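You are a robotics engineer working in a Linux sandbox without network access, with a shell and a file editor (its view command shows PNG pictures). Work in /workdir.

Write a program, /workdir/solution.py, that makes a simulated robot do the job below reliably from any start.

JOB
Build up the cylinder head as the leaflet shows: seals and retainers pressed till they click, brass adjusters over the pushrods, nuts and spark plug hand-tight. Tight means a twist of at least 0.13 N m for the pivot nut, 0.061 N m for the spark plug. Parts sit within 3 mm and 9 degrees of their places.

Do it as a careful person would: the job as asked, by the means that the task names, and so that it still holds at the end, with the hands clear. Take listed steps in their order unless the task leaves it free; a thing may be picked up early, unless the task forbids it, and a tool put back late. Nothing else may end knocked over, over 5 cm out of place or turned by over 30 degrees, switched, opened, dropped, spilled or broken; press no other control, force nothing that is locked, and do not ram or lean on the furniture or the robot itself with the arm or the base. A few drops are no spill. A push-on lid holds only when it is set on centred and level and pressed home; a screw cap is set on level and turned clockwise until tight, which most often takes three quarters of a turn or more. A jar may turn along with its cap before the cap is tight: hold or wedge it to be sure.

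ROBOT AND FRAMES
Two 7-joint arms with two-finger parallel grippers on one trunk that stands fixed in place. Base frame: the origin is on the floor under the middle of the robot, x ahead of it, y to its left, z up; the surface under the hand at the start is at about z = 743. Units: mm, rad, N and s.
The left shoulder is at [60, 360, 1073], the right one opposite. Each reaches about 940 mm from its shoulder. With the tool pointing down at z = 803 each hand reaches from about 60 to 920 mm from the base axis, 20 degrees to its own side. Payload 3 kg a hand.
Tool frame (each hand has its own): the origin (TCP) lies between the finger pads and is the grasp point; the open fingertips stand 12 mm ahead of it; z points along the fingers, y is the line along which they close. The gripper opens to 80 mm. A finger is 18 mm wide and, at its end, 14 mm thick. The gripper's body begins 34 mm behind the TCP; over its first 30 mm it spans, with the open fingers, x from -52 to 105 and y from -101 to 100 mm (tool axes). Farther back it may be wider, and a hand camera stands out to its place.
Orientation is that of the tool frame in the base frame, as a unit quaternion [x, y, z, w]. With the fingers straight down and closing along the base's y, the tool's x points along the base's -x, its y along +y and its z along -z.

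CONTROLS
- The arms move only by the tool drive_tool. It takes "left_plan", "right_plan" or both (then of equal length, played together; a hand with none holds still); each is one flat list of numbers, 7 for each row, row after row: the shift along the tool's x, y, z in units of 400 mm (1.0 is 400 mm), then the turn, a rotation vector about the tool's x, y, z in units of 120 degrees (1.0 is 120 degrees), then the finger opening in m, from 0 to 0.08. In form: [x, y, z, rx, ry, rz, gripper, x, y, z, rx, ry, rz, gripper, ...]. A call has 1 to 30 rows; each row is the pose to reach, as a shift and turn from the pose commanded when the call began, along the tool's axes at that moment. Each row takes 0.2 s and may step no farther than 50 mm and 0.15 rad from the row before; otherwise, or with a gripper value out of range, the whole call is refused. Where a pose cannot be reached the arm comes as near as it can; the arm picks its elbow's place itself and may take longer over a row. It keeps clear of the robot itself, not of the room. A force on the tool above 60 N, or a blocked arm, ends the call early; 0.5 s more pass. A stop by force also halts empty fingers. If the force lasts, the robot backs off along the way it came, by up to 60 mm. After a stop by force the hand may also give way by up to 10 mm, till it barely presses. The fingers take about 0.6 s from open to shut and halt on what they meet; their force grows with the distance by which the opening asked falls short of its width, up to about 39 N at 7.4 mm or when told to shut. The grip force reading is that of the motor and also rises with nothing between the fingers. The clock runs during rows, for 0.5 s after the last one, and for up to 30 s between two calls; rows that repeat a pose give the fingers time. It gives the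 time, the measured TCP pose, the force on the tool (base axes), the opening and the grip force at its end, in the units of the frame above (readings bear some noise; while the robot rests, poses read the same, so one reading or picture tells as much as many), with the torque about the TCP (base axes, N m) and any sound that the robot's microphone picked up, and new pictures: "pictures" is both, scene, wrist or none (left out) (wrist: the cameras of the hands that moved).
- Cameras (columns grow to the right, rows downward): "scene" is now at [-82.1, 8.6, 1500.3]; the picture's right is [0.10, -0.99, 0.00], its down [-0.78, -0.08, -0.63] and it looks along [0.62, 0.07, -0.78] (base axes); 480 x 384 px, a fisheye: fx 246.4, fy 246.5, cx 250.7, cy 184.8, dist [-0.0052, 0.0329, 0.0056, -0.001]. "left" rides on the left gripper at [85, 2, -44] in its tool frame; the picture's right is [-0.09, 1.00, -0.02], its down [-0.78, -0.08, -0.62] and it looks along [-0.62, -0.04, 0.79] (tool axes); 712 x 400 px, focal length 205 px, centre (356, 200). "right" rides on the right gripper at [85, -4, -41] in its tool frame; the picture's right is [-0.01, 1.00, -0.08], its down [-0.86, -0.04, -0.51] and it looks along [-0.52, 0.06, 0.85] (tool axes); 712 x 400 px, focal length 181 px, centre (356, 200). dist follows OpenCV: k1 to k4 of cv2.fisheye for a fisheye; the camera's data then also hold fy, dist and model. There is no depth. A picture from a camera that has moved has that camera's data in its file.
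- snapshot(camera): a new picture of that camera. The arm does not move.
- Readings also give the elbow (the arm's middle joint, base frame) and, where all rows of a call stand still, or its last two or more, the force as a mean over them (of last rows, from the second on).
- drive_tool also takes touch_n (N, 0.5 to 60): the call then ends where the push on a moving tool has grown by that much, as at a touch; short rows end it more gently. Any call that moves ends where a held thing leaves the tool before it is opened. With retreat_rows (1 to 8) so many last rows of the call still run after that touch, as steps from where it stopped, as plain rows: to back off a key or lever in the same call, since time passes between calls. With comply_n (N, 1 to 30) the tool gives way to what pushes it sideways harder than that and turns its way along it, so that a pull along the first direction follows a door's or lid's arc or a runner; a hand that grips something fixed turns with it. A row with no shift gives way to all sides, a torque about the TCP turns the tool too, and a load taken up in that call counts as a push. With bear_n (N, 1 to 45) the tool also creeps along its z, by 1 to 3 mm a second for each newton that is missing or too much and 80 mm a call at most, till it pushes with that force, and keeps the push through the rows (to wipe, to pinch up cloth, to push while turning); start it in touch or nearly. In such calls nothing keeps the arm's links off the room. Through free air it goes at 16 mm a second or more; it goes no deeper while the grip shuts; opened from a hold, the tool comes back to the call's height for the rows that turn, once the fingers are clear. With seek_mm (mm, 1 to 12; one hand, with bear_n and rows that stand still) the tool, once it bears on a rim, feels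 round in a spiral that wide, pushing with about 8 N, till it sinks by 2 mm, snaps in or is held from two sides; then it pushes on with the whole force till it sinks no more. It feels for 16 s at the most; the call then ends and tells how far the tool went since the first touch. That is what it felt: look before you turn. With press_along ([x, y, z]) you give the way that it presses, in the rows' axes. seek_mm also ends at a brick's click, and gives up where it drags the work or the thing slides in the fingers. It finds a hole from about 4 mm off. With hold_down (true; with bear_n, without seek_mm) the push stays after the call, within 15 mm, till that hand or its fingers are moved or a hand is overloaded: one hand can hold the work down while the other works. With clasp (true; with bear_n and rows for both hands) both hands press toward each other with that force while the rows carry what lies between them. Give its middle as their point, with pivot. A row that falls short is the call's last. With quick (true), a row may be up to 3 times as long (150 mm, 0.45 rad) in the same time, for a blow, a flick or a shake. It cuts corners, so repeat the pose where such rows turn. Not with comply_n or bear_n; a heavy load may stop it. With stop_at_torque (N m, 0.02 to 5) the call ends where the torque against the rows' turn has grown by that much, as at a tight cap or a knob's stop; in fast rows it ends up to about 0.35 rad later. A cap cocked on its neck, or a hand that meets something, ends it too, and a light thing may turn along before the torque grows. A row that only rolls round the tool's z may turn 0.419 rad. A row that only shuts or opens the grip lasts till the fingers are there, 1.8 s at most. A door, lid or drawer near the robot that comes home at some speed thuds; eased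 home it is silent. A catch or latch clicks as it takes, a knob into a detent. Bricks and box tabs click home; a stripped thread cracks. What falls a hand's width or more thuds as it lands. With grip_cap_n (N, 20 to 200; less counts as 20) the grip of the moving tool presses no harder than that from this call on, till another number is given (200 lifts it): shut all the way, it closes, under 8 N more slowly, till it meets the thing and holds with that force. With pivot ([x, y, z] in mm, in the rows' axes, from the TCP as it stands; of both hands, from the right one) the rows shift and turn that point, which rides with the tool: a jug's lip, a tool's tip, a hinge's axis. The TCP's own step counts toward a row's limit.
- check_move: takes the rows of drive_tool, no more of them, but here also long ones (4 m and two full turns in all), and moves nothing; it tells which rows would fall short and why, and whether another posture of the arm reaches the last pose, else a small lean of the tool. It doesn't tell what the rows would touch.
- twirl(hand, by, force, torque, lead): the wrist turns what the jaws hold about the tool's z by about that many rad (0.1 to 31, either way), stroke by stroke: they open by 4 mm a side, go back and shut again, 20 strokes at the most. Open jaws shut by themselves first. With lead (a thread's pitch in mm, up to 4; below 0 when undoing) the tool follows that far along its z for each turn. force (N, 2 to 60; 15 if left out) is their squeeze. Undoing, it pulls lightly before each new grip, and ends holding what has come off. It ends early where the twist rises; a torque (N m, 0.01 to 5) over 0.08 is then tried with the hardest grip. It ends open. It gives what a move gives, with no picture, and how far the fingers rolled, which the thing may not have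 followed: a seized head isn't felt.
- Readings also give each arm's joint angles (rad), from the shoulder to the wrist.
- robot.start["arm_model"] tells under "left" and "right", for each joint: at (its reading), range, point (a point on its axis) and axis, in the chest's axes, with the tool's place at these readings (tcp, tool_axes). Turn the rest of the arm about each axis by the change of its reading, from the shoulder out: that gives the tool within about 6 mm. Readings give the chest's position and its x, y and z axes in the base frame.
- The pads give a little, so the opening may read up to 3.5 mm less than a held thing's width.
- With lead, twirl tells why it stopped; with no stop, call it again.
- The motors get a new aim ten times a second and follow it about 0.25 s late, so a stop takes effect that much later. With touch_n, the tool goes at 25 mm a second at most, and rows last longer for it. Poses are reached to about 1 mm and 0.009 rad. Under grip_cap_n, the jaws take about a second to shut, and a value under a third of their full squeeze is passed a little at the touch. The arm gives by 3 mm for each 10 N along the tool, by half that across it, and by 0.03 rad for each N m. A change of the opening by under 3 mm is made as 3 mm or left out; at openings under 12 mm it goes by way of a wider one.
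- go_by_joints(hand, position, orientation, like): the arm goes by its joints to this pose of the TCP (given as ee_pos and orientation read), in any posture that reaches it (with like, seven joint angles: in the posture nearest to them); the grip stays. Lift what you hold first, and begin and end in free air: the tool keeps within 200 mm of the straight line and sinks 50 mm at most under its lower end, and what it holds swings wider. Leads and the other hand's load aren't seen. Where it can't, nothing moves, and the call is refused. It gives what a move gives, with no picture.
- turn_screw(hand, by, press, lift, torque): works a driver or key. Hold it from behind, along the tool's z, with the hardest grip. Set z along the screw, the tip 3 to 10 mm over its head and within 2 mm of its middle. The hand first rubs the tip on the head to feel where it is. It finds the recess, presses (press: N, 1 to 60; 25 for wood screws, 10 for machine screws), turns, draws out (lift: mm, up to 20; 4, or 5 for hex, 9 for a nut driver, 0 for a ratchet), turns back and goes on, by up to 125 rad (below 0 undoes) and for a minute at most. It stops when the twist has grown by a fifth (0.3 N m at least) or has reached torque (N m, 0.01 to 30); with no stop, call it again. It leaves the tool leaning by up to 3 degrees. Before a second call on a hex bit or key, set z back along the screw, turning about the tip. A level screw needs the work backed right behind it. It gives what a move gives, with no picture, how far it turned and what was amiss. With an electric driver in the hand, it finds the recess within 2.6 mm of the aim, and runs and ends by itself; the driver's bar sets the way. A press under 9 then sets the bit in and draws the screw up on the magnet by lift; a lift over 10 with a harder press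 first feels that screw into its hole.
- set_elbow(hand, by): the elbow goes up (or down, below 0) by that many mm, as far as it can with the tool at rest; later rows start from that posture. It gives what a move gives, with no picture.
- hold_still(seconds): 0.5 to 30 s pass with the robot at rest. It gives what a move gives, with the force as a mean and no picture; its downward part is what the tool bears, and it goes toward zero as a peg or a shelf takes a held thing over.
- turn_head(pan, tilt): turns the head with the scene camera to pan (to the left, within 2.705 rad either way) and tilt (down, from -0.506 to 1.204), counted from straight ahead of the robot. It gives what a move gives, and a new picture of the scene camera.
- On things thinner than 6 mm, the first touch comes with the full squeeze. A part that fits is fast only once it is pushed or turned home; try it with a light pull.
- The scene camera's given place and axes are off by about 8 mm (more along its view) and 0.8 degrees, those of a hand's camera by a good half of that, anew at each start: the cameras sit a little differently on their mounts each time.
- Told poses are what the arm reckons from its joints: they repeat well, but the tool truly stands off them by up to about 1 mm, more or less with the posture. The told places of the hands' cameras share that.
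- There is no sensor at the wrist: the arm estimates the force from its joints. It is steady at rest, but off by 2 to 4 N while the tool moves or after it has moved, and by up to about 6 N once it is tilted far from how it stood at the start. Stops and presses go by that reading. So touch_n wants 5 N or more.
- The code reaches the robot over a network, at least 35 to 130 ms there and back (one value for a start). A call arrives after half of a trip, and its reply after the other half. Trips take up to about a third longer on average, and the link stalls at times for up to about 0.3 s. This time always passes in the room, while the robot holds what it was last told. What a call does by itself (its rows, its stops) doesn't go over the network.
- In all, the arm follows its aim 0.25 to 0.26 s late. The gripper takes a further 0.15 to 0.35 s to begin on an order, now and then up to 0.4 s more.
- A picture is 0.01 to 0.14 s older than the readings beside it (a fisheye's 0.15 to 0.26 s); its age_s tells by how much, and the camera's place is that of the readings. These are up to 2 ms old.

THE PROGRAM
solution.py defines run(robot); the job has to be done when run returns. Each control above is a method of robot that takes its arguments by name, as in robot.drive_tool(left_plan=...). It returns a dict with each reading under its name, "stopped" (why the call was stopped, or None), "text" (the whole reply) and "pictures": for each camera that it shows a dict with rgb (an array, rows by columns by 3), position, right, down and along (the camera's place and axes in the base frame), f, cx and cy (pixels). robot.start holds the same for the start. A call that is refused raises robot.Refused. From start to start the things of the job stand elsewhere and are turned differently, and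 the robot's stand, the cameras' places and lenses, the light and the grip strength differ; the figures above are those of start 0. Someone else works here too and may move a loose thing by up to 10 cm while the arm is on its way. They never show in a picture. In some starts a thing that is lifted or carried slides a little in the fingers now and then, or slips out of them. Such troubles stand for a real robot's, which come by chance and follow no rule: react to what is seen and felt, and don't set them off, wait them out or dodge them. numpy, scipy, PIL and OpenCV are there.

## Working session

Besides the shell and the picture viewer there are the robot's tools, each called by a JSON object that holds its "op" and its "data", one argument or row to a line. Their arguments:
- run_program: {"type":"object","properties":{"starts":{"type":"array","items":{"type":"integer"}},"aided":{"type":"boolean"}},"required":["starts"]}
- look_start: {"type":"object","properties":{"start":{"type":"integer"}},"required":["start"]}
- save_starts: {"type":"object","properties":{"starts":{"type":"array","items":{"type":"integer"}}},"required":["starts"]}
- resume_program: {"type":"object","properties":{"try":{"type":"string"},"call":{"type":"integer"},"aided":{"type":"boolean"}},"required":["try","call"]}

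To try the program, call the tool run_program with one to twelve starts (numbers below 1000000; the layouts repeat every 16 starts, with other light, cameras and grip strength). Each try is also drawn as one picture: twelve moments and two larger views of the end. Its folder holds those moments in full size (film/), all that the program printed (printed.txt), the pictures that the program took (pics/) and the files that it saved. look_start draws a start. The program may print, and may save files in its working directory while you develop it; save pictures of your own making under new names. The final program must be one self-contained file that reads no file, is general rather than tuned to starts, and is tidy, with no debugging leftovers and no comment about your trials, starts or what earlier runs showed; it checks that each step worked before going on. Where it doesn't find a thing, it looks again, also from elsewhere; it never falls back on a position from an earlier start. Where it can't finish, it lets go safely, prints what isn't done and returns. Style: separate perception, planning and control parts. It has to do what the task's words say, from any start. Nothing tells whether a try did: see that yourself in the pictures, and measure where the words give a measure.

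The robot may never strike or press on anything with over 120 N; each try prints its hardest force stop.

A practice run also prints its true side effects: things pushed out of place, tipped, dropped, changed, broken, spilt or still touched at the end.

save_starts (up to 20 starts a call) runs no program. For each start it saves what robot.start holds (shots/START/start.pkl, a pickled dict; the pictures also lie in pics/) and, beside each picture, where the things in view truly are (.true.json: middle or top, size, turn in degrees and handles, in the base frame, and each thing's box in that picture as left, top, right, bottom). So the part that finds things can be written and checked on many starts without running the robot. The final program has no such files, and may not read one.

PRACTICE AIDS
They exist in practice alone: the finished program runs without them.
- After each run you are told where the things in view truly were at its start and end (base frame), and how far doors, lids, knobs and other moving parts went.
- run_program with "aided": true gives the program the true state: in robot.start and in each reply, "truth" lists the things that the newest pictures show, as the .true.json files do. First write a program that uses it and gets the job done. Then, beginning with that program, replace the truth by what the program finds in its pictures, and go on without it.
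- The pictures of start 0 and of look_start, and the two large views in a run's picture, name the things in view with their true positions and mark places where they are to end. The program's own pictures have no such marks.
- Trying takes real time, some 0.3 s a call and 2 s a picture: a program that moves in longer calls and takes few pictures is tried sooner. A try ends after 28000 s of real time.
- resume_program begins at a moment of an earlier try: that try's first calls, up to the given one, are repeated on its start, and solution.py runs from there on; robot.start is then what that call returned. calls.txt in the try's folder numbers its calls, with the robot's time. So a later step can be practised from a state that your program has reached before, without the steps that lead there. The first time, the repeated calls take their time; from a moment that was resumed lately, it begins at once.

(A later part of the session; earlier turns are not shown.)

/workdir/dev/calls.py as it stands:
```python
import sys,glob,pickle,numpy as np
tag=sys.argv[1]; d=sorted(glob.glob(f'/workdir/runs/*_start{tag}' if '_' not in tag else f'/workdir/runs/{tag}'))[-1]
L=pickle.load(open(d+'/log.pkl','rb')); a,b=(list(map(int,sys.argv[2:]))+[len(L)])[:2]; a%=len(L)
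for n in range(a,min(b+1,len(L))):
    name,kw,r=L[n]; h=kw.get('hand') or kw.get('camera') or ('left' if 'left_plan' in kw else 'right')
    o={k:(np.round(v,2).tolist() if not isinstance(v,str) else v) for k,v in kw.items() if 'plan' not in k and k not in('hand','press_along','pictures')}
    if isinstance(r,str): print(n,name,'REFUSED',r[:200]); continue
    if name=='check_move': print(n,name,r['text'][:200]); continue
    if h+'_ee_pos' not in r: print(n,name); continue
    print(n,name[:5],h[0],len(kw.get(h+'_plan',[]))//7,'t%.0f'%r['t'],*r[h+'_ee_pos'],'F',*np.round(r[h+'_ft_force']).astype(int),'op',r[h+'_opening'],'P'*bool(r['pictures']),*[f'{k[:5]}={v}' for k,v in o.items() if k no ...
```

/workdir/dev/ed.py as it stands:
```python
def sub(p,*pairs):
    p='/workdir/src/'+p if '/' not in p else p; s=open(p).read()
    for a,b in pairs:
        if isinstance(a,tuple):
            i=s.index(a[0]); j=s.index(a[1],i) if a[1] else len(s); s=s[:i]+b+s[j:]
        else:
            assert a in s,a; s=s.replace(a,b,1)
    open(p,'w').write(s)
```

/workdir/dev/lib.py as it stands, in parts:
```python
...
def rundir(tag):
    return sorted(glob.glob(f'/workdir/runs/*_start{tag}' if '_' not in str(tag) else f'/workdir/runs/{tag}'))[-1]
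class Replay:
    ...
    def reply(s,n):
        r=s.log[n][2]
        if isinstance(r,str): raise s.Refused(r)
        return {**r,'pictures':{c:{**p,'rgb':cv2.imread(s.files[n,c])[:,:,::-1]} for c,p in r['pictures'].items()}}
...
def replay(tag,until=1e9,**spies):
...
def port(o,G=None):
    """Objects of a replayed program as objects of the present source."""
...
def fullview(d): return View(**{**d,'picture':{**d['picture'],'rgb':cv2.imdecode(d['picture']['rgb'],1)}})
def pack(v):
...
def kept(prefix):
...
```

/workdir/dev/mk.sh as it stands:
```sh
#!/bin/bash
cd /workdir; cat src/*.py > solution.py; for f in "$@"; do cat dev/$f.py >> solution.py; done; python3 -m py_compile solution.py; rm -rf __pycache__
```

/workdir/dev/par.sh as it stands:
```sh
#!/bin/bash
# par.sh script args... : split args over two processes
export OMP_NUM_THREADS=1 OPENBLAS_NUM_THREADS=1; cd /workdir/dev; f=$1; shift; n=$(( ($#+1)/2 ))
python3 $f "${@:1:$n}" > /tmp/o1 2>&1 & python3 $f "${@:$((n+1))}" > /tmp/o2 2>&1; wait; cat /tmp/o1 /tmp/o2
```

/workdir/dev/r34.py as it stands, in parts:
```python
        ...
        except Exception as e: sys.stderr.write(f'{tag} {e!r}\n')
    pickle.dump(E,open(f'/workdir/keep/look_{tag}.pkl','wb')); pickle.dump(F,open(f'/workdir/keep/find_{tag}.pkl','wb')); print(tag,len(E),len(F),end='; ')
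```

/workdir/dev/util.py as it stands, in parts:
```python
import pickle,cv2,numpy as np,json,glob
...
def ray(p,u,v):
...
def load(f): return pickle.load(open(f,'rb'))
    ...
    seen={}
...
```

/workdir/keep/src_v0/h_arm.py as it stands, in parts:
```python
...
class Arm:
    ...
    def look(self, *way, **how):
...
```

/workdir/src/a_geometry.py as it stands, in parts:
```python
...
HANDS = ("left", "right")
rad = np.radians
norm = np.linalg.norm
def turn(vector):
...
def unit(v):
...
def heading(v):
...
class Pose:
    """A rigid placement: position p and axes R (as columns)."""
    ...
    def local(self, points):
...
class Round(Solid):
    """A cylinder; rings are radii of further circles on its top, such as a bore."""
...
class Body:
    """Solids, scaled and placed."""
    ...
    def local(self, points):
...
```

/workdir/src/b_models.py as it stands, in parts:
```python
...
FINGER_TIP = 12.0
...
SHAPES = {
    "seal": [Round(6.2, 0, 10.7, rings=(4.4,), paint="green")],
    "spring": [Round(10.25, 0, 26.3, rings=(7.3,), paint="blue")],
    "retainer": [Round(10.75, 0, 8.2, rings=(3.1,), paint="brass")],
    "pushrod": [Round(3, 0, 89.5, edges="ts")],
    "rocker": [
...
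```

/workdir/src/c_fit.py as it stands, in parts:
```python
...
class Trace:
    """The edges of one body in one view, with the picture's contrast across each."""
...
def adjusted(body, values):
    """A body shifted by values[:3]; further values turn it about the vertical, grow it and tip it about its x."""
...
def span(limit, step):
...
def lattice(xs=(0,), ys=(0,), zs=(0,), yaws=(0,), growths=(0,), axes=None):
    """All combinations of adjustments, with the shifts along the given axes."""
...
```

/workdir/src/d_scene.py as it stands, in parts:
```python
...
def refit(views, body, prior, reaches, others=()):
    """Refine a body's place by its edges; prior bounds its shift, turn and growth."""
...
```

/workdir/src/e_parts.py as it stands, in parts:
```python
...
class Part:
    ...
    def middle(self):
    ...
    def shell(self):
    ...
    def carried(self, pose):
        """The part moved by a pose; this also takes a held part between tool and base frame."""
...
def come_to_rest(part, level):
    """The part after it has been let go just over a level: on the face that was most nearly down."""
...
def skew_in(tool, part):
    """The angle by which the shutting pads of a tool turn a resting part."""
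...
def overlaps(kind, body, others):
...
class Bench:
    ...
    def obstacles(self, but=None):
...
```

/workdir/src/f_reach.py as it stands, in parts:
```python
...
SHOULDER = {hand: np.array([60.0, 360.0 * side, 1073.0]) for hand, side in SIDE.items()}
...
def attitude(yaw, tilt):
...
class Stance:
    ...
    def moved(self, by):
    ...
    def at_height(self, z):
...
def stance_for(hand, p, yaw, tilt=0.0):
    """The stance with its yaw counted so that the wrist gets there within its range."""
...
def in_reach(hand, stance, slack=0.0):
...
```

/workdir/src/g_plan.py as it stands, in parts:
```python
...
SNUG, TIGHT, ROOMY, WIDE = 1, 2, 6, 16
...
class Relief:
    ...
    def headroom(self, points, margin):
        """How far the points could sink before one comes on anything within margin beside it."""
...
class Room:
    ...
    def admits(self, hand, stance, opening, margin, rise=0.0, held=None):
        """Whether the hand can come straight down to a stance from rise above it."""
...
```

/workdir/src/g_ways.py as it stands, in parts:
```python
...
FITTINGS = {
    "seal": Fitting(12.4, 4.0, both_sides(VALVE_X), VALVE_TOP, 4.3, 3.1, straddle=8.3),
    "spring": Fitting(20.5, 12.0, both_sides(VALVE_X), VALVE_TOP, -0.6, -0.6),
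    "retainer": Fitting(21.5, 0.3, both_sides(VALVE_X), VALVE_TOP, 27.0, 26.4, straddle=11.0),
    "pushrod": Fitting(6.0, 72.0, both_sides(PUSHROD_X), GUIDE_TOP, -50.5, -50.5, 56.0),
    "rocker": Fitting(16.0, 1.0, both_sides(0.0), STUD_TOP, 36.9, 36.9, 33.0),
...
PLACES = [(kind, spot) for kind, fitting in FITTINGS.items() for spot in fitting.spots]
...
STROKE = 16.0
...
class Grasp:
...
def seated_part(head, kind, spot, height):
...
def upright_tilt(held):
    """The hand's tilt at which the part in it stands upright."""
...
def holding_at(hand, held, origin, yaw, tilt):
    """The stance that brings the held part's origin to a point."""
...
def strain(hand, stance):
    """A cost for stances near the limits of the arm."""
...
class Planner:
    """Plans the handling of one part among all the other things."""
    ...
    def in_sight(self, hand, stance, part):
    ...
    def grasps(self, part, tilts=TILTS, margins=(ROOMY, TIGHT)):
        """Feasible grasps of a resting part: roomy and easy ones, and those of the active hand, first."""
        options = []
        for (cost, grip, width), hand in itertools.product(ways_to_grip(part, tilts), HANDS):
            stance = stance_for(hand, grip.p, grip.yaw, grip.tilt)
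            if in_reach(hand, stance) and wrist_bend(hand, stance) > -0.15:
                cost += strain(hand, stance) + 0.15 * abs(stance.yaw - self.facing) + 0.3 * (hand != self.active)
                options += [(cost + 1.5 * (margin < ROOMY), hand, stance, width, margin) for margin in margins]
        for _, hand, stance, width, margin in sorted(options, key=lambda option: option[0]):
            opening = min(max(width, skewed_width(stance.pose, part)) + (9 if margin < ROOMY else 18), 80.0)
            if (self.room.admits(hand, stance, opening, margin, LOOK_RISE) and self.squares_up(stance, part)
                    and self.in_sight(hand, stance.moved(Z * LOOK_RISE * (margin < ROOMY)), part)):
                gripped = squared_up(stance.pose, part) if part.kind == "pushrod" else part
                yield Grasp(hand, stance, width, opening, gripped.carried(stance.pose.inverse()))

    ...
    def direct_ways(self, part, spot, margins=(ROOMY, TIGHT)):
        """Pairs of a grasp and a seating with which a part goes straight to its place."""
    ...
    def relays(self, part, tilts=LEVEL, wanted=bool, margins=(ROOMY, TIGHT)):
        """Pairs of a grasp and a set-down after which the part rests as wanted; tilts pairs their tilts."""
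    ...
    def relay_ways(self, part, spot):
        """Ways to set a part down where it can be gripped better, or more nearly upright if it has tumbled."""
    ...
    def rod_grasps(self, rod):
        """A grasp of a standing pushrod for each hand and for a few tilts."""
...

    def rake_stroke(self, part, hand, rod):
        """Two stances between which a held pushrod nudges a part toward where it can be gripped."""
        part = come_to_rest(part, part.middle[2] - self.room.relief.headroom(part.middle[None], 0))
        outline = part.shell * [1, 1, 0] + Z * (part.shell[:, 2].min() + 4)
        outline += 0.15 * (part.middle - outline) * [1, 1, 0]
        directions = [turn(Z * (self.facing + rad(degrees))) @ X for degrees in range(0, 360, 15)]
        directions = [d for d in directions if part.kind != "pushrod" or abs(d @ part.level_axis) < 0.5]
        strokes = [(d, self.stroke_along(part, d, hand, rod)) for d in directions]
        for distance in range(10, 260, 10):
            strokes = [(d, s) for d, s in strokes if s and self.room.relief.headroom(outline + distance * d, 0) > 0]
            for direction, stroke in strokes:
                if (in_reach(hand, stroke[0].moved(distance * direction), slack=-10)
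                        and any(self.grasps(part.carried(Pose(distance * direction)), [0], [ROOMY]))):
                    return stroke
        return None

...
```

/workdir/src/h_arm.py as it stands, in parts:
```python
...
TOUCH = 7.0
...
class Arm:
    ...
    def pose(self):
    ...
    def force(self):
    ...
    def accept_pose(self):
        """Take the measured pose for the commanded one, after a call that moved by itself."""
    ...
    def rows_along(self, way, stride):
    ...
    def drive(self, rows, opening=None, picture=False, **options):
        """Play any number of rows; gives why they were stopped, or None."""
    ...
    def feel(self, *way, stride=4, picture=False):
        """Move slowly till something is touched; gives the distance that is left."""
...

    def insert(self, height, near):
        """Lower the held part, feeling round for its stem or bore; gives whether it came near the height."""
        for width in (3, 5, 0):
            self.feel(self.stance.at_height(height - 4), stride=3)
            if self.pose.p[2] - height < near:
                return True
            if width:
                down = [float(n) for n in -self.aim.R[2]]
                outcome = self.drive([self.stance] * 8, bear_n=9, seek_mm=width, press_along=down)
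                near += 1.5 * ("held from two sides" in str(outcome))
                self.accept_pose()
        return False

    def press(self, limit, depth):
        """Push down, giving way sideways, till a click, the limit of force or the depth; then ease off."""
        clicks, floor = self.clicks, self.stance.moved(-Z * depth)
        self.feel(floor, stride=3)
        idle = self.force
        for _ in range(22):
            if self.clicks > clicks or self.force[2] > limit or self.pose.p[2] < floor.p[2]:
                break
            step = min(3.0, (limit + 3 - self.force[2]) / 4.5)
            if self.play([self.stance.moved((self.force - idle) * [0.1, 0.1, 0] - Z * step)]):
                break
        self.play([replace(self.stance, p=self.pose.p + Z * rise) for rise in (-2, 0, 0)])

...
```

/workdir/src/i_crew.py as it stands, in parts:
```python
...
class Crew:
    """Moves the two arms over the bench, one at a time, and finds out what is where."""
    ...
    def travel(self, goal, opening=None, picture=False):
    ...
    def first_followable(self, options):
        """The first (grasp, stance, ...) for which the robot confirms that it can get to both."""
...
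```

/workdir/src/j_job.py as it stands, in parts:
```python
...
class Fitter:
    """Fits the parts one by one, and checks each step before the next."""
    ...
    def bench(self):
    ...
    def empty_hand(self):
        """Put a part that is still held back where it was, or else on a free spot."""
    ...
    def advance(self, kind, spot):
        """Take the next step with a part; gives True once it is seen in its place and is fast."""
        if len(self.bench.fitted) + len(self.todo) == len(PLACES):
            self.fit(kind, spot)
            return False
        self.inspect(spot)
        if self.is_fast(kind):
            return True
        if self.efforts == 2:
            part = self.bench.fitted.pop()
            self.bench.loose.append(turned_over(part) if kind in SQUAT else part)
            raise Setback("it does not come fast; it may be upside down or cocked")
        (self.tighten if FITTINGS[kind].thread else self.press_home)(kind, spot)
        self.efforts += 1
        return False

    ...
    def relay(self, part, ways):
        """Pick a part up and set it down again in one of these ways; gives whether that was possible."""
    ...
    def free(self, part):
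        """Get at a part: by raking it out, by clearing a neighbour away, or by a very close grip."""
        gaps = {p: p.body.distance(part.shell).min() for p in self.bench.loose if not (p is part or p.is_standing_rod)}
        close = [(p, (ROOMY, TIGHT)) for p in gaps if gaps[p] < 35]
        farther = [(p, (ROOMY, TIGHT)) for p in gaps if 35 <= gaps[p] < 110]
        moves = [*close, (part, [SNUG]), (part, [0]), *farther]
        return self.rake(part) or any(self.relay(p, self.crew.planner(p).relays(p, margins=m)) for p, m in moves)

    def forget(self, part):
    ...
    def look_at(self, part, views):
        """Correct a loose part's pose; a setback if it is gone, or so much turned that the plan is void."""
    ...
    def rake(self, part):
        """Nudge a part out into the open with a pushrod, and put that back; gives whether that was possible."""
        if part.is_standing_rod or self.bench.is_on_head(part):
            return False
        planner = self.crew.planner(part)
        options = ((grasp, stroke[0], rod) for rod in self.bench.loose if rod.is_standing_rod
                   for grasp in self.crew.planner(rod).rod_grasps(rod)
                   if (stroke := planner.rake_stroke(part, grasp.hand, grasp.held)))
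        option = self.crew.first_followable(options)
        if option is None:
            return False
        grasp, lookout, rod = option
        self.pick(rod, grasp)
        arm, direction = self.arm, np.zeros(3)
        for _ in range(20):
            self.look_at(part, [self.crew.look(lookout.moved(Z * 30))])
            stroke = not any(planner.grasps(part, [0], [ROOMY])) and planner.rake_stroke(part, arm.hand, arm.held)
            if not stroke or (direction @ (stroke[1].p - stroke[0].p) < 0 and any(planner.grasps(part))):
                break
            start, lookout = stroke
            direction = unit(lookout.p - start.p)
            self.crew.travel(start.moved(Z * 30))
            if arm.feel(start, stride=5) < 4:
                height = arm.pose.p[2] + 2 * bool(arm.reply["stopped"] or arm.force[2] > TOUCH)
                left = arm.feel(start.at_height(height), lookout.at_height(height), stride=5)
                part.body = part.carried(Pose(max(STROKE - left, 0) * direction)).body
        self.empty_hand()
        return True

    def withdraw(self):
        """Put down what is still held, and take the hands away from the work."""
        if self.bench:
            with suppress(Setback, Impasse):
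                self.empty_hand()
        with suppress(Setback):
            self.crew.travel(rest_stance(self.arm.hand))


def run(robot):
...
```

```bash
cd /workdir/dev && export OMP_NUM_THREADS=1 OPENBLAS_NUM_THREADS=1 && grep -l "find_" r*.py | head; cat > r42.py <<'E'
from lib import *
import io,contextlib
for arg in sys.argv[1:]:
    tag,n1=arg.split(':'); E=[]
    def f(R,r,views,bench,kinds,tumbled,near=None):
        if near is not None: E.append(dict(tag=tag,n=R.n,views=[pack(v) for v in views],bench=port(bench,R.G),near=near,kinds=kinds,truth=R.log[R.n][2].get('truth',[])))
    with contextlib.redirect_stdout(io.StringIO()): replay(tag,int(n1),find_parts=f)
    pickle.dump(E,open(f'/workdir/keep/find_{tag}.pkl','wb')); print(tag,len(E))
E
./par.sh r42.py 030_start130:165 030_start131:125
cat > t31.py <<'E'
from lib import *
def steep(views,bench,near):
    stem=[Round(3,50,86,edges="s")]; moves=lattice(span(110,1.0),span(110,1.0)); res=[]
    leans=[v for v in lattice(span(0.56,0.14),span(0.56,0.14))[:,:3] if norm(v)<0.6]
    others=bench.obstacles()
    for lean in leans:
        body=Body(stem,Pose(near,turn(lean)).at_height(bench.level+14),bench.head.scale)
        traces=[Trace(v,body,8,None) for v in views]
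        scores=sum(t.scores(body,moves) for t in traces)/(sum(len(t.points) for t in traces)+10)
        for _ in range(3):
            i=scores.argmax(); res.append((scores[i],replace(adjusted(body,moves[i]),solids=SHAPES['pushrod']))); scores[norm(moves-moves[i],axis=1)<16]=-1
    out=[]
    for s,g in sorted(res,key=lambda r:-r[0]):
        if overlaps('pushrod',g,others): continue
        sup,b=refit(views,g,(1,1,2,0.1,1e-4,0.06),(3,2,1.5),others)
        out.append((round(float(s),2),round(float(sup),2),Part('pushrod',b).middle.round().tolist(),round(float(b.pose.R[2,2]),2)))
        if len(out)==3: break
    return out
for e in kept('find'):
    if e['near'] is None or (e['tag'][:3] not in ('030','028','025','023')): continue
    t=time.time(); V=[fullview(v) for v in e['views']]
    print(e['tag'],e['n'],steep(V,e['bench'],e['near']),'%.0fs'%(time.time()-t))
E
timeout 550 python3 t31.py
```

```text
r11.py
r16.py
r2.py
r24.py
r25.py
r34.py
r37.py
r39.py
030_start130 2
030_start131 1
023_start104 49 [(0.13, 0.16, [619.0, -169.0, 791.0], 0.92), (0.12, 0.31, [722.0, -152.0, 789.0], 0.8), (0.12, 0.19, [599.0, -147.0, 790.0], 0.91)] 2s
023_start104 197 [(0.12, 0.19, [626.0, 21.0, 784.0], 0.86), (0.12, 0.18, [629.0, 66.0, 791.0], 0.91), (0.11, 0.14, [609.0, 39.0, 792.0], 0.95)] 2s
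023_start104 322 [(0.14, 0.28, [791.0, 47.0, 787.0], 0.84), (0.12, 0.25, [794.0, 14.0, 786.0], 0.84), (0.12, 0.26, [659.0, 73.0, 789.0], 0.88)] 2s
023_start104 359 [(0.14, 0.25, [540.0, -11.0, 789.0], 0.91), (0.14, 0.24, [547.0, -11.0, 787.0], 0.85), (0.12, 0.35, [630.0, 39.0, 788.0], 0.81)] 2s
023_start105 221 [(0.14, 0.31, [488.0, -116.0, 785.0], 0.82), (0.14, 0.15, [539.0, -26.0, 784.0], 0.82), (0.13, 0.17, [536.0, -11.0, 782.0], 0.82)] 2s
023_start106 84 [(0.1, 0.16, [498.0, -142.0, 800.0], 0.99), (0.1, 0.25, [499.0, -146.0, 792.0], 0.84), (0.09, 0.23, [504.0, -160.0, 793.0], 0.9)] 2s
025_start111 24 [(0.17, 0.23, [505.0, -376.0, 801.0], 0.99), (0.15, 0.29, [506.0, -373.0, 798.0], 0.98), (0.14, 0.26, [488.0, -349.0, 798.0], 0.87)] 2s
025_start111 37 [(0.17, 0.21, [350.0, 259.0, 798.0], 0.86), (0.16, 0.31, [346.0, 169.0, 799.0], 0.87), (0.16, 0.3, [450.0, 133.0, 793.0], 0.85)] 2s
025_start111 95 [(0.15, 0.21, [515.0, -7.0, 795.0], 0.88), (0.15, 0.16, [478.0, -148.0, 801.0], 0.99), (0.15, 0.14, [477.0, -151.0, 802.0], 1.0)] 2s
025_start111 105 [(0.13, 0.28, [605.0, 33.0, 794.0], 0.81), (0.13, 0.15, [548.0, 37.0, 796.0], 0.87), (0.13, 0.22, [541.0, 36.0, 796.0], 0.87)] 2s
025_start111 148 [(0.13, 0.23, [540.0, 121.0, 793.0], 0.83), (0.13, 0.17, [498.0, 203.0, 799.0], 0.97), (0.13, 0.23, [526.0, 140.0, 794.0], 0.85)] 2s
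025_start111 199 [(0.15, 0.28, [696.0, -145.0, 800.0], 0.9), (0.14, 0.41, [687.0, -191.0, 798.0], 0.86), (0.13, 0.33, [683.0, -231.0, 797.0], 0.86)] 2s
025_start89 25 [(0.14, 0.27, [514.0, 292.0, 783.0], 0.85), (0.14, 0.26, [491.0, 306.0, 786.0], 0.87), (0.14, 0.19, [506.0, 334.0, 785.0], 0.88)] 2s
025_start89 73 [(0.12, 0.4, [498.0, 156.0, 785.0], 0.84), (0.1, 0.14, [477.0, 144.0, 784.0], 0.84), (0.1, 0.24, [463.0, 89.0, 787.0], 0.92)] 2s
025_start89 127 [(0.16, 0.33, [674.0, -54.0, 793.0], 0.99), (0.15, 0.28, [761.0, 11.0, 784.0], 0.84), (0.15, 0.27, [677.0, -6.0, 785.0], 0.83)] 2s
025_start89 167 [(0.21, 0.32, [666.0, -69.0, 786.0], 0.87), (0.2, 0.52, [671.0, -58.0, 787.0], 1.0), (0.16, 0.4, [755.0, -20.0, 785.0], 0.86)] 2s
025_start89 302 [(0.22, 0.48, [826.0, -114.0, 782.0], 0.85), (0.16, 0.24, [791.0, -104.0, 786.0], 0.91), (0.15, 0.37, [826.0, -112.0, 786.0], 0.85)] 2s
025_start89 307 [(0.15, 0.25, [757.0, -14.0, 787.0], 0.84), (0.15, 0.2, [743.0, 15.0, 784.0], 0.84), (0.14, 0.32, [804.0, -113.0, 783.0], 0.84)] 3s
025_start98 26 [(0.17, 0.44, [648.0, 255.0, 800.0], 0.89), (0.17, 0.4, [645.0, 253.0, 798.0], 0.84), (0.16, 0.31, [522.0, 154.0, 798.0], 0.8)] 2s
025_start98 80 [(0.16, 0.37, [473.0, -66.0, 795.0], 0.85), (0.16, 0.23, [468.0, -68.0, 799.0], 0.86), (0.15, 0.11, [497.0, -54.0, 796.0], 0.85)] 2s
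025_start98 142 [(0.16, 0.38, [647.0, 259.0, 797.0], 0.84), (0.14, 0.37, [619.0, 250.0, 800.0], 0.91), (0.14, 0.36, [649.0, 260.0, 798.0], 0.9)] 2s
025_start98 196 [(0.15, 0.27, [633.0, -110.0, 799.0], 0.87), (0.14, 0.36, [748.0, -112.0, 798.0], 0.84), (0.14, 0.22, [634.0, -111.0, 799.0], 0.89)] 2s
025_start99 28 [(0.11, 0.3, [557.0, -70.0, 789.0], 0.84), (0.11, 0.2, [540.0, -138.0, 787.0], 0.82), (0.1, 0.28, [555.0, -144.0, 789.0], 0.84)] 2s
025_start99 64 [(0.16, 0.18, [453.0, -44.0, 789.0], 0.83), (0.16, 0.24, [451.0, -43.0, 792.0], 0.82), (0.14, 0.21, [538.0, -10.0, 787.0], 0.84)] 2s
025_start99 99 [(0.13, 0.27, [579.0, -19.0, 788.0], 0.84), (0.12, 0.27, [582.0, 2.0, 797.0], 0.99), (0.11, 0.21, [578.0, -12.0, 792.0], 0.91)] 3s
025_start99 144 [(0.14, 0.22, [555.0, -250.0, 790.0], 0.9), (0.12, 0.15, [652.0, -316.0, 792.0], 0.9), (0.12, 0.23, [655.0, -313.0, 790.0], 0.81)] 2s
025_start99 199 [(0.14, 0.22, [752.0, -225.0, 794.0], 0.91), (0.14, 0.22, [757.0, -227.0, 791.0], 0.85), (0.13, 0.19, [729.0, -278.0, 791.0], 0.85)] 2s
025_start99 254 [(0.14, 0.29, [521.0, -149.0, 792.0], 0.86), (0.14, 0.17, [488.0, -176.0, 787.0], 0.85), (0.14, 0.17, [506.0, -199.0, 785.0], 0.84)] 2s
025_start99 294 [(0.15, 0.33, [779.0, 43.0, 789.0], 0.85), (0.14, 0.28, [630.0, 93.0, 790.0], 0.85), (0.13, 0.27, [603.0, 21.0, 790.0], 0.91)] 3s
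025_start99 346 [(0.14, 0.32, [604.0, -373.0, 790.0], 0.8), (0.13, 0.21, [585.0, -329.0, 787.0], 0.83), (0.13, 0.13, [548.0, -346.0, 793.0], 0.96)] 3s
028_start122 26 [(0.18, 0.28, [588.0, -265.0, 794.0], 0.82), (0.18, 0.45, [598.0, -304.0, 798.0], 1.0), (0.17, 0.2, [683.0, -220.0, 795.0], 0.85)] 3s
028_start122 63 [(0.13, 0.21, [508.0, -652.0, 793.0], 0.83), (0.12, 0.14, [573.0, -657.0, 792.0], 0.84), (0.12, 0.15, [537.0, -653.0, 792.0], 0.85)] 3s
028_start127 26 [(0.13, 0.45, [735.0, -105.0, 795.0], 0.85), (0.12, 0.39, [685.0, -215.0, 797.0], 0.87), (0.12, 0.38, [692.0, -145.0, 796.0], 0.85)] 2s
028_start127 76 [(0.14, 0.31, [694.0, -147.0, 796.0], 0.91), (0.14, 0.37, [686.0, -229.0, 800.0], 0.87), (0.13, 0.23, [607.0, -223.0, 795.0], 0.87)] 2s
030_start130 22 [(0.15, 0.33, [521.0, 156.0, 798.0], 0.8), (0.15, 0.38, [644.0, 254.0, 797.0], 0.84), (0.15, 0.21, [500.0, 152.0, 800.0], 0.81)] 2s
030_start130 162 [(0.14, 0.32, [648.0, 148.0, 799.0], 0.84), (0.13, 0.27, [699.0, 11.0, 796.0], 0.83), (0.12, 0.31, [667.0, 13.0, 796.0], 0.82)] 2s
030_start131 120 [(0.16, 0.32, [759.0, -214.0, 789.0], 0.85), (0.14, 0.35, [749.0, -75.0, 788.0], 0.8), (0.13, 0.27, [762.0, -231.0, 788.0], 0.85)] 2s
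```

```bash
cd /workdir/dev && export OMP_NUM_THREADS=1 OPENBLAS_NUM_THREADS=1 && cat > x.py <<'E'
from ed import sub
sub('g_ways.py',
(('    def rake_stroke(self, part, hand, rod):',None),'''    def stroke(self, part, hand, rod):
        """Two stances between which a hand nudges a part toward where it can be gripped.

        It rakes the part with the pushrod that it holds; with no rod, it drags a lying pushrod lengthwise.
        """
        part = come_to_rest(part, part.middle[2] - self.room.relief.headroom(part.middle[None], 0))
        outline = part.shell * [1, 1, 0] + Z * (part.shell[:, 2].min() + 4)
        outline += 0.15 * (part.middle - outline) * [1, 1, 0]
        if rod:
            directions = [turn(Z * (self.facing + rad(degrees))) @ X for degrees in range(0, 360, 15)]
            directions = [d for d in directions if part.kind != "pushrod" or abs(d @ part.level_axis) < 0.5]
            starts = [self.raking_stances(part, d, hand, rod) for d in directions]
        else:
            directions = [sense * turn(Z * rad(a)) @ part.level_axis for a in (0, -10, 10, -20, 20) for sense in (1, -1)]
            starts = [self.dragging_stances(part, hand)] * len(directions)
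        strokes = [(d, self.stroke_along(part, d, stances, hand, rod)) for d, stances in zip(directions, starts)]
        for distance in range(10, 260, 10):
            strokes = [(d, s) for d, s in strokes if s and self.room.relief.headroom(outline + distance * d, 0) > 0]
            for direction, stroke in strokes:
                if (in_reach(hand, stroke[0].moved(distance * direction), slack=-10)
                        and any(self.grasps(part.carried(Pose(distance * direction)), [0], [ROOMY]))):
                    return stroke
        return None

    def raking_stances(self, part, direction, hand, rod):
        """Stances that hold a pushrod upright, with its tip just behind a part."""
        track = part.middle - np.outer(np.arange(50), direction)
        behind = track[np.argmax(part.body.distance(track) > 6)] * [1, 1, 0] + Z * (part.shell[:, 2].min() + 2.5)
        return [holding_at(hand, rod, behind, self.facing + rad(d), upright_tilt(rod)) for d in range(0, 360, 15)]

    def dragging_stances(self, part, hand):
        """Stances that rest the shut fingertips on a lying pushrod."""
        top = part.middle * [1, 1, 0] + Z * part.shell[:, 2].max()
        spots = top + lattice((0, -32, 32), (0, -4, 4), axes=turn(Z * heading(part.level_axis)))[:, :3]
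        stances = [stance_for(hand, spot - FINGER_TIP * attitude(yaw, tilt)[:, 2], yaw, tilt)
                   for spot in spots for yaw in self.facing + rad(range(0, 360, 15)) for tilt in rad([0, 10, 20])]
        return [stance for stance in stances if self.room.admits(hand, stance, 0, TIGHT)]

    def stroke_along(self, part, direction, starts, hand, rod):
        """The easiest stroke in a direction from one of the starts, or None."""
        starts = sorted(starts, key=lambda s: strain(hand, s) + 0.15 * abs(s.yaw - self.facing) + abs(s.tilt))
        opening = FITTINGS["pushrod"].width if rod else 0
        for margin, start in itertools.product((ROOMY, TIGHT), starts):
            stroke = start, start.moved((STROKE + 3) * direction)
            if (all(self.room.admits(hand, s, opening, margin, 30) for s in stroke)
                    and all(self.room.admits(hand, s, opening, SNUG, held=rod) for s in stroke)
                    and self.in_sight(hand, stroke[1].moved(30 * Z), part.carried(Pose(STROKE * direction)))):
                return stroke
        return None


'''))
E
python3 x.py; cat > t32.py <<'E'
from lib import *
d=lambda a:round(np.degrees(a))
def verdict(b,cams,p):
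    P=Planner(b,cams,p,'right'); spot=FITTINGS[p.kind].spots[-1]
    if next(P.direct_ways(p,spot),None): return 'direct'
    if next(P.relay_ways(p,spot),None): return 'relay'
    if next((1 for rod in b.loose if rod.is_standing_rod for g in Planner(b,cams,rod,'right').rod_grasps(rod) if P.stroke(p,g.hand,g.held)),None): return 'rake'
    for h in HANDS:
        if st:=P.stroke(p,h,None): return 'drag %s yaw %d tilt %d dir %s'%(h,d(st[0].yaw),d(st[0].tilt),(unit(st[1].p-st[0].p)@b.head.pose.R).round(1)[:2])
    if next(P.relays(p,margins=[SNUG]),None) or next(P.relays(p,margins=[0]),None): return 'snug'
    return 'none'
if __name__=='__main__':
    b,cams=load('/tmp/st_030_start131.pkl'); p=[p for p in b.loose if p.kind=='pushrod' and p.lying][0]
    t=time.time(); print(verdict(b,cams,p),time.time()-t)
    for tag,n,b,p in kept('rods'):
        t=time.time(); print(tag,n,b.head.local(p.middle).round(),verdict(b,cams,p),'%.0fs'%(time.time()-t))
E
timeout 560 python3 t32.py
```

```text
drag right yaw 11 tilt 0 dir [-0.3 -1. ] 5.081373691558838
021_start53 160 [  80. -130.  -79.] drag right yaw 98 tilt 0 dir [-0.4 -0.9] 4s
021_start81 182 [131.  58. -80.] none 2s
021_start81 486 [ 90.  85. -79.] drag left yaw 2 tilt 0 dir [0.1 1. ] 1s
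021_start81 666 [ 78.  89. -79.] drag left yaw 17 tilt 0 dir [-0.  1.] 5s
021_start85 142 [ 101. -256.  -80.] relay 1s
021_start89 183 [ -11. -268.  -79.] relay 1s
021_start91 192 [  -4. -207.  -79.] relay 1s
022_start53 162 [ 128. -135.  -80.] rake 1s
022_start89 139 [  55. -172.  -64.] relay 1s
022_start89 219 [ 70.  14. -58.] none 1s
022_start91 173 [ -17. -209.  -67.] relay 1s
022_start97 207 [ -30. -244.  -77.] relay 1s
025_start111 199 [  82. -143.  -80.] relay 2s
025_start89 167 [ 107. -241.  -80.] relay 1s
025_start89 302 [ -43. -229.  -80.] relay 2s
025_start89 307 [ 123. -249.  -80.] drag left yaw -196 tilt 20 dir [-0.3  1. ] 1s
025_start98 196 [  51. -155.  -66.] relay 1s
025_start99 199 [  51. -154.  -67.] relay 1s
028_start122 41 [  53. -162.  -54.] relay 1s
028_start127 26 [  49. -100.  -63.] drag right yaw -32 tilt 0 dir [-0.1 -1. ] 6s
028_start127 76 [ 59. -94. -61.] drag right yaw -2 tilt 0 dir [ 0. -1.] 1s
```

```bash
cd /workdir/dev && export OMP_NUM_THREADS=1 OPENBLAS_NUM_THREADS=1 && cat > x.py <<'E'
from ed import sub
sub('g_ways.py',
('''            directions = [sense * turn(Z * rad(a)) @ part.level_axis for a in (0, -10, 10, -20, 20) for sense in (1, -1)]
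''','''            directions = [turn(Z * rad(a + half)) @ part.level_axis for a in (0, -10, 10, -20, 20) for half in (0, 180)]
'''),
('''        stances = [stance_for(hand, spot - FINGER_TIP''','''        spots = [spot for spot in spots if self.room.relief.headroom(spot[None], 0) < 10]  # not on an overhanging end
        stances = [stance_for(hand, spot - FINGER_TIP'''))
sub('h_arm.py',
('''    def insert(self, height, near):''','''    def bear_down(self, rows, **options):
        """Play rows while pressing lightly on what is under the hand; gives why they were stopped, or None."""
        stopped = self.drive(rows, bear_n=9, press_along=[float(n) for n in -self.aim.R[2]], **options)
        self.accept_pose()
        return stopped

    def insert(self, height, near):'''),
(('''                down = [float(n) for n in -self.aim.R[2]]''','''        return False

    def press'''),'''                near += 1.5 * ("held from two sides" in str(self.bear_down([self.stance] * 8, seek_mm=width)))
'''),
('''    def press(self, limit, depth):''','''    def nudge(self, start, end):
        """Come down to start and go along the ground to end, pushing with the held rod or dragging with the
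        fingertips; gives how far that went."""
        if self.feel(start, stride=5) > 4:
            return 0.0
        if self.held is None:
            self.feel(start.moved(-5 * Z), stride=1)
            self.bear_down(self.rows_along([end.at_height(self.stance.p[2])], 3))
        else:
            height = self.pose.p[2] + 2 * bool(self.reply["stopped"] or self.force[2] > TOUCH)
            self.feel(start.at_height(height), end.at_height(height), stride=5)
        return norm((self.pose.p - start.p)[:2])

    def press(self, limit, depth):'''))
sub('j_job.py',
('''Get at a part: by raking it out,''','''Get at a part: by raking or dragging it out,'''),
('''        return self.rake(part) or any(self.relay(p, self.crew.planner(p).relays(p, margins=m)) for p, m in moves)
''','''        return (self.rake(part) or self.drag(part)
                or any(self.relay(p, self.crew.planner(p).relays(p, margins=m)) for p, m in moves))
'''),
('planner.rake_stroke(part, grasp.hand','planner.stroke(part, grasp.hand'),
(('''        arm, direction = self.arm, np.zeros(3)''','''    def withdraw'''),'''        self.coax_out(part, lookout)
        self.empty_hand()
        return True

    def drag(self, part):
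        """Draw a pushrod that lies flat out into the open under the fingertips; gives whether that was possible."""
        if part.kind != "pushrod" or abs(part.uprightness) > 0.1:
            return False
        planner, hands = self.crew.planner(part), sorted(HANDS, key=lambda hand: norm(part.middle - SHOULDER[hand]))
        option = self.crew.first_followable((Grasp(hand, stroke[0], 0, 0, None), stroke[1])
                                            for hand in hands if (stroke := planner.stroke(part, hand, None)))
        if option:
            self.crew.failures.append(option[0].stance)  # if the rod stays put, this is not repeated for ever
            self.coax_out(part, option[0].stance)
        return bool(option)

    def coax_out(self, part, lookout):
        """Look at a part and nudge it on, stroke by stroke, till there is room to grip it."""
        arm, planner, direction = self.arm, self.crew.planner(part), np.zeros(3)
        for _ in range(20):
            self.look_at(part, [self.crew.look(lookout.moved(Z * 30), 0)])
            stroke = not any(planner.grasps(part, [0], [ROOMY])) and planner.stroke(part, arm.hand, arm.held)
            if not stroke or (direction @ (stroke[1].p - stroke[0].p) < 0 and any(planner.grasps(part))):
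                break
            start, lookout = stroke
            direction = unit(lookout.p - start.p)
            self.crew.travel(start.moved(Z * 30))
            part.body = part.carried(Pose(max(arm.nudge(start, lookout) - 3, 0) * direction)).body

'''))
E
python3 x.py; cat > mid.py <<'E'


_survey=Crew.survey
def _mid_survey(self,kinds):
    _survey(self,[k for k in kinds if k not in ('seal','spring','retainer')])
    self.bench.fitted=[seated_part(self.bench.head,k,s,FITTINGS[k].final) for k,s in PLACES[:6]]
Crew.survey=_mid_survey
_persist=Fitter.persist
def _only_rods(self,kind,spot):
    if kind=='pushrod': return _persist(self,kind,spot)
Fitter.persist=_only_rods
MOST_REPEATS=3
E
./mk.sh mid rec; awk 'length>120' ../src/*.py
```

```text
(no output)
```

{"op": "resume_program", "data": {
  "try": "030_start131",
  "call": 118,
  "aided": true
}}

```text
start 131: the program ran to its end; ended at 569 s after 109 calls; force stops 0; side effects: none; picture: runs/031_start131/film.png
truly, at the start (base frame, mm): valve spring middle [431.0, 25.0, 751.0], turned 43.0 degrees; pushrod middle [661.0, -319.0, 785.0], turned 86.0 degrees; rocker arm middle [449.0, -228.0, 747.0], turned -71.0 degrees; valve spring middle [602.0, 173.0, 751.0], turned -129.0 degrees; pushrod middle [658.0, -367.0, 785.0], turned 86.0 degrees; rocker arm middle [571.0, -440.0, 747.0], turned 58.0 degrees; stem seal middle [540.0, -293.0, 744.0], turned -17.0 degrees; spring retainer middle [465.0, 123.0, 742.0], turned 35.0 degrees; pivot nut middle [712.0, 8.0, 745.0], turned -126.0 degrees; stem seal middle [530.0, -38.0, 744.0], turned 169.0 degrees; spring retainer middle [573.0, -285.0, 742.0], turned -44.0 degrees; pivot nut middle [650.0, 146.0, 745.0],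 turned -71.0 degrees; spark plug middle [516.0, -405.0, 748.0], turned 1.0 degrees
truly, at the end (base frame, mm): valve spring middle [610.0, -115.0, 830.0], turned 42.0 degrees; pushrod middle [659.0, -118.0, 812.0], turned -93.0 degrees; rocker arm middle [449.0, -228.0, 747.0], turned -71.0 degrees; valve spring middle [613.0, -72.0, 830.0], turned -130.0 degrees; pushrod middle [662.0, -76.0, 812.0], turned 81.0 degrees; rocker arm middle [571.0, -440.0, 747.0], turned 58.0 degrees; spring retainer middle [610.0, -114.0, 847.0], turned 36.0 degrees; spring retainer middle [613.0, -72.0, 847.0], turned -53.0 degrees; pivot nut middle [650.0, 146.0, 745.0], turned -71.0 degrees; spark plug middle [516.0, -405.0, 748.0], turned 1.0 degrees
pushrod: the grip missed
The cylinder head is built up.
```

```bash
cd /workdir/dev && export OMP_NUM_THREADS=1 OPENBLAS_NUM_THREADS=1 && cat > r43.py <<'E'
from lib import *
import subprocess
tag,a,b=sys.argv[1],int(sys.argv[2]),int(sys.argv[3]); L=load(rundir(tag)+'/log.pkl')
for line in subprocess.run(['python3','calls.py',tag,str(a),str(b)],capture_output=True,text=True).stdout.splitlines():
    n=int(line.split()[0]); r=L[n][2]
    T=[(t['centre'],t['yaw']+90,t['foot_top_z'][1]) for t in r.get('truth',[]) if t['name']=='pushrod' and t['foot_top_z'][1]-t['foot_top_z'][0]<70] if not isinstance(r,str) and r['pictures'] else ''
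    print(line[:95],T)
E
python3 r43.py 031_start131 48 109
```

```text
48 drive r 8 t417 743.2 -225.1 756.4 F 1 4 8 op 0.0  bear_=9    
49 drive r 6 t419 738.1 -232.2 780.3 F -2 -1 -1 op 0.0 P    [([748.0, -190.0, 741.0], 89.0, 745.0)]
50 drive r 6 t422 743.0 -224.6 787.4 F -1 1 -3 op 0.0     
51 drive r 8 t424 742.6 -225.7 756.8 F -1 0 0 op 0.0     
52 drive r 5 t426 743.4 -225.9 756.6 F -1 -1 -1 op 0.0  TOUCH   
53 drive r 8 t428 737.7 -240.2 756.3 F 2 6 10 op 0.0  bear_=9    
54 drive r 6 t430 733.9 -246.7 780.6 F -1 -1 0 op 0.0 P    [([742.0, -206.0, 741.0], 89.0, 745.0)]
55 drive r 3 t432 737.3 -242.0 786.0 F -2 0 -1 op 0.0     
56 drive r 8 t434 736.6 -240.9 756.4 F 0 0 -1 op 0.0     
57 drive r 5 t436 737.6 -241.0 756.5 F -1 -2 0 op 0.0  TOUCH   
58 drive r 8 t438 732.3 -255.4 756.3 F -1 3 9 op 0.0  bear_=9    
59 drive r 6 t440 727.5 -263.2 780.7 F -2 -1 -1 op 0.0 P    [([737.0, -220.0, 741.0], 89.0, 745.0)]
60 drive r 3 t442 737.9 -251.6 786.0 F -3 0 0 op 0.0     
61 drive r 8 t445 737.4 -252.0 756.4 F 0 2 0 op 0.0     
62 drive r 5 t446 737.9 -252.0 756.4 F 0 -1 -1 op 0.0  TOUCH   
63 drive r 8 t449 732.6 -266.8 756.4 F -3 4 9 op 0.0  bear_=9    
64 drive r 6 t450 728.9 -273.3 781.0 F -1 -2 -1 op 0.0 P    [([732.0, -236.0, 741.0], 89.0, 745.0)]
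65 drive r 3 t453 732.0 -267.6 786.7 F -2 -2 -2 op 0.0     
66 drive r 8 t455 732.2 -267.8 756.5 F -3 0 2 op 0.0     
67 drive r 5 t456 732.8 -267.6 756.6 F -5 1 7 op 0.0     
68 drive r 8 t459 726.7 -282.0 756.5 F -4 4 8 op 0.0  bear_=9    
69 drive r 6 t460 723.6 -289.1 780.9 F -1 -1 -1 op 0.0 P    [([727.0, -250.0, 741.0], 89.0, 745.0)]
70 drive r 5 t463 728.1 -250.5 787.8 F -1 0 0 op 0.0     
71 drive r 8 t465 728.1 -250.4 756.9 F -3 -1 -1 op 0.0     
72 drive r 5 t467 728.9 -250.6 756.4 F -4 -1 -1 op 0.0  TOUCH   
73 drive r 8 t469 724.1 -264.0 756.7 F 0 5 9 op 0.0  bear_=9    
74 drive r 6 t471 718.5 -272.5 780.4 F -1 0 -1 op 0.0 P    [([722.0, -266.0, 741.0], 89.0, 745.0)]
75 check_move every row is in reach 
76 drive r 29 t479 721.7 -236.2 803.1 F 0 -1 -1 op 35.0 P    [([722.0, -266.0, 741.0], 89.0, 745.0)]
77 drive r 14 t483 725.0 -237.6 753.3 F 0 0 -2 op 35.0 P    [([722.0, -266.0, 741.0], 89.0, 745.0)]
78 drive r 4 t484 725.2 -237.4 753.2 F 0 -1 -1 op 35.0  TOUCH   
79 drive r 2 t486 726.2 -237.0 758.4 F -1 -1 8 op 0.0 P    [([733.0, -262.0, 741.0], 112.0, 745.0)]
80 drive r 1 t487 726.0 -236.8 758.7 F 0 -1 -1 op 0.0     
81 drive r 2 t488 725.9 -236.9 758.6 F -1 0 -2 op 35.0     
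82 drive r 4 t490 726.8 -237.3 802.8 F -1 -1 -3 op 35.0     
83 drive r 25 t495 694.8 -265.1 908.8 F -1 1 0 op 79.7 P    [([732.0, -262.0, 741.0], 112.0, 745.0)]
84 drive r 14 t499 717.9 -295.8 909.4 F 0 -1 -1 op 79.7 P    [([732.0, -262.0, 741.0], 112.0, 745.0)]
85 drive r 22 t504 712.3 -240.4 908.9 F -2 0 1 op 79.7 P    [([732.0, -262.0, 741.0], 112.0, 745.0)]
86 check_move every row is in reach 
87 drive r 11 t511 743.5 -289.0 803.4 F 0 -1 -1 op 43.7 P    [([732.0, -262.0, 741.0], 112.0, 745.0)]
88 drive r 14 t514 743.6 -288.6 752.8 F -3 0 -2 op 43.7 P    [([732.0, -262.0, 741.0], 112.0, 745.0)]
89 drive r 4 t516 743.6 -288.5 752.4 F -4 -1 3 op 44.0     
90 drive r 2 t517 743.8 -289.3 752.7 F -2 -2 4 op 4.3 P    [([710.0, -276.0, 741.0], 158.0, 745.0)]
91 drive r 30 t524 484.5 26.1 816.2 F 0 -2 0 op 4.3     
92 drive r 2 t525 484.6 25.7 772.9 F -2 0 0 op 4.3     
93 drive r 11 t528 484.6 25.8 752.5 F -1 0 0 op 4.3  TOUCH   
94 drive r 12 t531 484.6 25.9 752.5 F 0 1 -1 op 8.4     
95 drive r 2 t532 484.6 25.9 752.5 F 0 1 -1 op 14.6     
96 drive r 4 t534 484.4 26.2 795.8 F -2 -1 -1 op 14.6     
97 check_move every row is in reach 
98 drive r 11 t537 485.0 25.2 803.8 F -3 0 -1 op 23.6 P    [([482.0, -11.0, 741.0], 266.0, 745.0)]
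99 drive r 15 t541 484.9 19.4 754.3 F -2 0 -1 op 23.6 P    [([482.0, -11.0, 741.0], 266.0, 745.0)]
100 drive r 4 t542 484.6 19.3 753.8 F -1 0 -1 op 23.6  TOUCH   
101 drive r 2 t544 484.7 19.3 753.8 F -1 0 -1 op 4.3 P    [([482.0, -11.0, 741.0], 265.0, 745.0)]
102 drive r 26 t550 665.1 -127.5 915.7 F 0 0 1 op 4.3     
103 drive r 6 t552 666.5 -127.2 902.4 F -2 -3 1 op 4.3 P    []
104 drive r 3 t553 666.6 -127.2 900.1 F -1 -1 0 op 4.3     
105 drive r 22 t558 667.3 -126.8 842.3 F -2 -2 2 op 4.3  TOUCH   
106 drive r 2 t560 666.9 -127.2 842.5 F -2 -1 0 op 13.3     
107 drive r 5 t561 666.9 -127.5 895.5 F -2 0 0 op 13.3     
108 drive r 12 t564 659.3 -117.5 898.4 F -1 0 -2 op 50.2 P    []
109 drive r 20 t569 330.2 -540.2 1109.2 F 0 0 -1 op 50.2     
```

```bash
cd /workdir/dev && export OMP_NUM_THREADS=1 OPENBLAS_NUM_THREADS=1 && cat > x.py <<'E'
from ed import sub
sub('g_ways.py',
('''                options += [(cost + 1.5 * (margin < ROOMY)''','''                cost += 12 * abs(stance.tilt * skew_in(stance.pose, part))  # the pads might ride up on the part
                options += [(cost + 1.5 * (margin < ROOMY)'''))
E
python3 x.py; ./mk.sh rods rec; awk 'length>120' ../src/*.py; python3 r43.py 028_start127 22 27;  python3 r43.py 029_start127 20 30; python3 r43.py 026_start116 20 30
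```

```text
22 drive r 4 t79 604.5 -142.2 915.1 F -1 1 1 op 79.7 P    [([651.0, -176.0, 764.0], -77.0, 768.0)]
23 drive r 14 t82 628.0 -172.9 915.0 F 0 0 1 op 79.7 P    [([651.0, -176.0, 764.0], -77.0, 768.0)]
24 set_e r 0 t84 627.9 -172.6 915.0 F 0 0 2 op 79.7  by=250    
25 snapshot [([651.0, -176.0, 764.0], -77.0, 768.0)]
26 drive r 22 t89 620.3 -117.8 915.4 F 0 0 1 op 79.7 P    [([651.0, -176.0, 764.0], -77.0, 768.0)]
27 drive r 11 t93 467.6 -376.1 982.4 F 0 0 1 op 79.7 P    [([651.0, -176.0, 764.0], -77.0, 768.0)]
20 drive r 16 t74 633.6 -143.4 929.0 F 1 1 1 op 0.0   thud  
21 drive r 4 t76 633.6 -143.4 929.0 F 1 2 1 op 0.0     
22 drive r 4 t77 603.6 -142.1 915.4 F -1 1 3 op 79.7 P    [([699.0, -155.0, 747.0], 83.0, 751.0)]
23 drive r 14 t81 627.2 -172.6 915.6 F -1 2 1 op 79.7 P    [([699.0, -155.0, 747.0], 83.0, 751.0)]
24 set_e r 0 t82 627.3 -172.8 915.5 F -1 0 1 op 79.7  by=250    
25 snapshot [([699.0, -155.0, 747.0], 83.0, 751.0)]
26 drive r 22 t87 619.5 -116.8 914.9 F 0 1 1 op 79.7 P    [([699.0, -155.0, 747.0], 83.0, 751.0)]
27 check_move every row is in reach 
28 drive r 14 t97 641.8 -305.2 879.0 F -1 1 2 op 23.3 P    [([699.0, -155.0, 747.0], 83.0, 751.0)]
29 drive r 14 t101 640.5 -304.3 829.3 F 0 1 2 op 23.3 P    [([699.0, -155.0, 747.0], 83.0, 751.0)]
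30 drive r 2 t102 640.5 -304.4 829.4 F 0 1 2 op 4.8 P    [([699.0, -155.0, 747.0], 83.0, 751.0)]
20 drive r 15 t72 713.3 -286.7 920.7 F 0 0 -1 op 0.0     
21 drive r 4 t73 713.3 -286.7 920.7 F 0 -1 -1 op 0.0     
22 drive r 4 t74 682.9 -282.7 911.4 F -1 -2 -3 op 80.0 P    [([683.0, -286.0, 744.0], 177.0, 748.0)]
23 set_e r 0 t76 683.1 -282.6 911.7 F 0 0 -2 op 80.0  by=250    
24 snapshot [([683.0, -286.0, 744.0], 177.0, 748.0)]
25 drive r 14 t79 704.7 -315.7 911.8 F -1 0 -3 op 80.0 P    [([683.0, -286.0, 744.0], 177.0, 748.0)]
26 drive r 22 t84 701.7 -259.0 911.9 F -1 0 -1 op 80.0 P    [([683.0, -286.0, 744.0], 177.0, 748.0)]
27 check_move every row is in reach 
28 drive r 11 t93 700.2 -429.3 874.9 F 0 0 -2 op 23.0 P    [([683.0, -286.0, 744.0], 177.0, 748.0)]
29 drive r 14 t97 700.4 -429.3 825.3 F -1 0 -2 op 23.0 P    [([683.0, -286.0, 744.0], 177.0, 748.0)]
30 drive r 2 t98 700.4 -429.4 825.2 F -1 0 -2 op 4.5 P    [([683.0, -286.0, 744.0], 177.0, 748.0)]
```

{"op": "resume_program", "data": {
  "try": "028_start127",
  "call": 25,
  "aided": true
}}

```text
start 127: the program ran to its end; ended at 370 s after 116 calls; force stops 0; side effects: none; picture: runs/032_start127/film.png
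truly, at the start (base frame, mm): valve spring middle [449.0, -63.0, 757.0], turned -173.0 degrees; pushrod middle [641.0, -305.0, 791.0], turned 88.0 degrees; rocker arm middle [453.0, -138.0, 753.0], turned 79.0 degrees; valve spring middle [522.0, 91.0, 757.0], turned -81.0 degrees; pushrod middle [639.0, -352.0, 791.0], turned 88.0 degrees; rocker arm middle [668.0, 57.0, 753.0], turned -156.0 degrees; stem seal middle [410.0, 195.0, 750.0], turned -35.0 degrees; spring retainer middle [471.0, 291.0, 749.0], turned 172.0 degrees; pivot nut middle [395.0, 85.0, 751.0], turned 161.0 degrees; stem seal middle [496.0, -406.0, 750.0], turned 116.0 degrees; spring retainer middle [435.0, -189.0, 749.0], turned 86.0 degrees; pivot nut middle [556.0, 138.0, 751.0], turned -17.0 degrees; spark plug middle [450.0, -367.0, 754.0], turned -169.0 degrees
truly, at the end (base frame, mm): valve spring middle [449.0, -63.0, 757.0], turned -173.0 degrees; pushrod middle [633.0, -61.0, 818.0], turned 85.0 degrees; rocker arm middle [453.0, -138.0, 753.0], turned 79.0 degrees; valve spring middle [522.0, 91.0, 757.0], turned -81.0 degrees; pushrod middle [632.0, -103.0, 818.0], turned -155.0 degrees; rocker arm middle [668.0, 57.0, 753.0], turned -156.0 degrees; stem seal middle [410.0, 195.0, 750.0], turned -35.0 degrees; spring retainer middle [471.0, 291.0, 749.0], turned 172.0 degrees; pivot nut middle [395.0, 85.0, 751.0], turned 161.0 degrees; spring retainer middle [435.0, -189.0, 749.0], turned 86.0 degrees; pivot nut middle [556.0, 138.0, 751.0], turned -17.0 degrees; spark plug middle [450.0, -367.0, 754.0], turned -169.0 degrees
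pushrod: the pushrod is not where it was
pushrod: the pushrod slipped out of the fingers
The cylinder head is built up.
```

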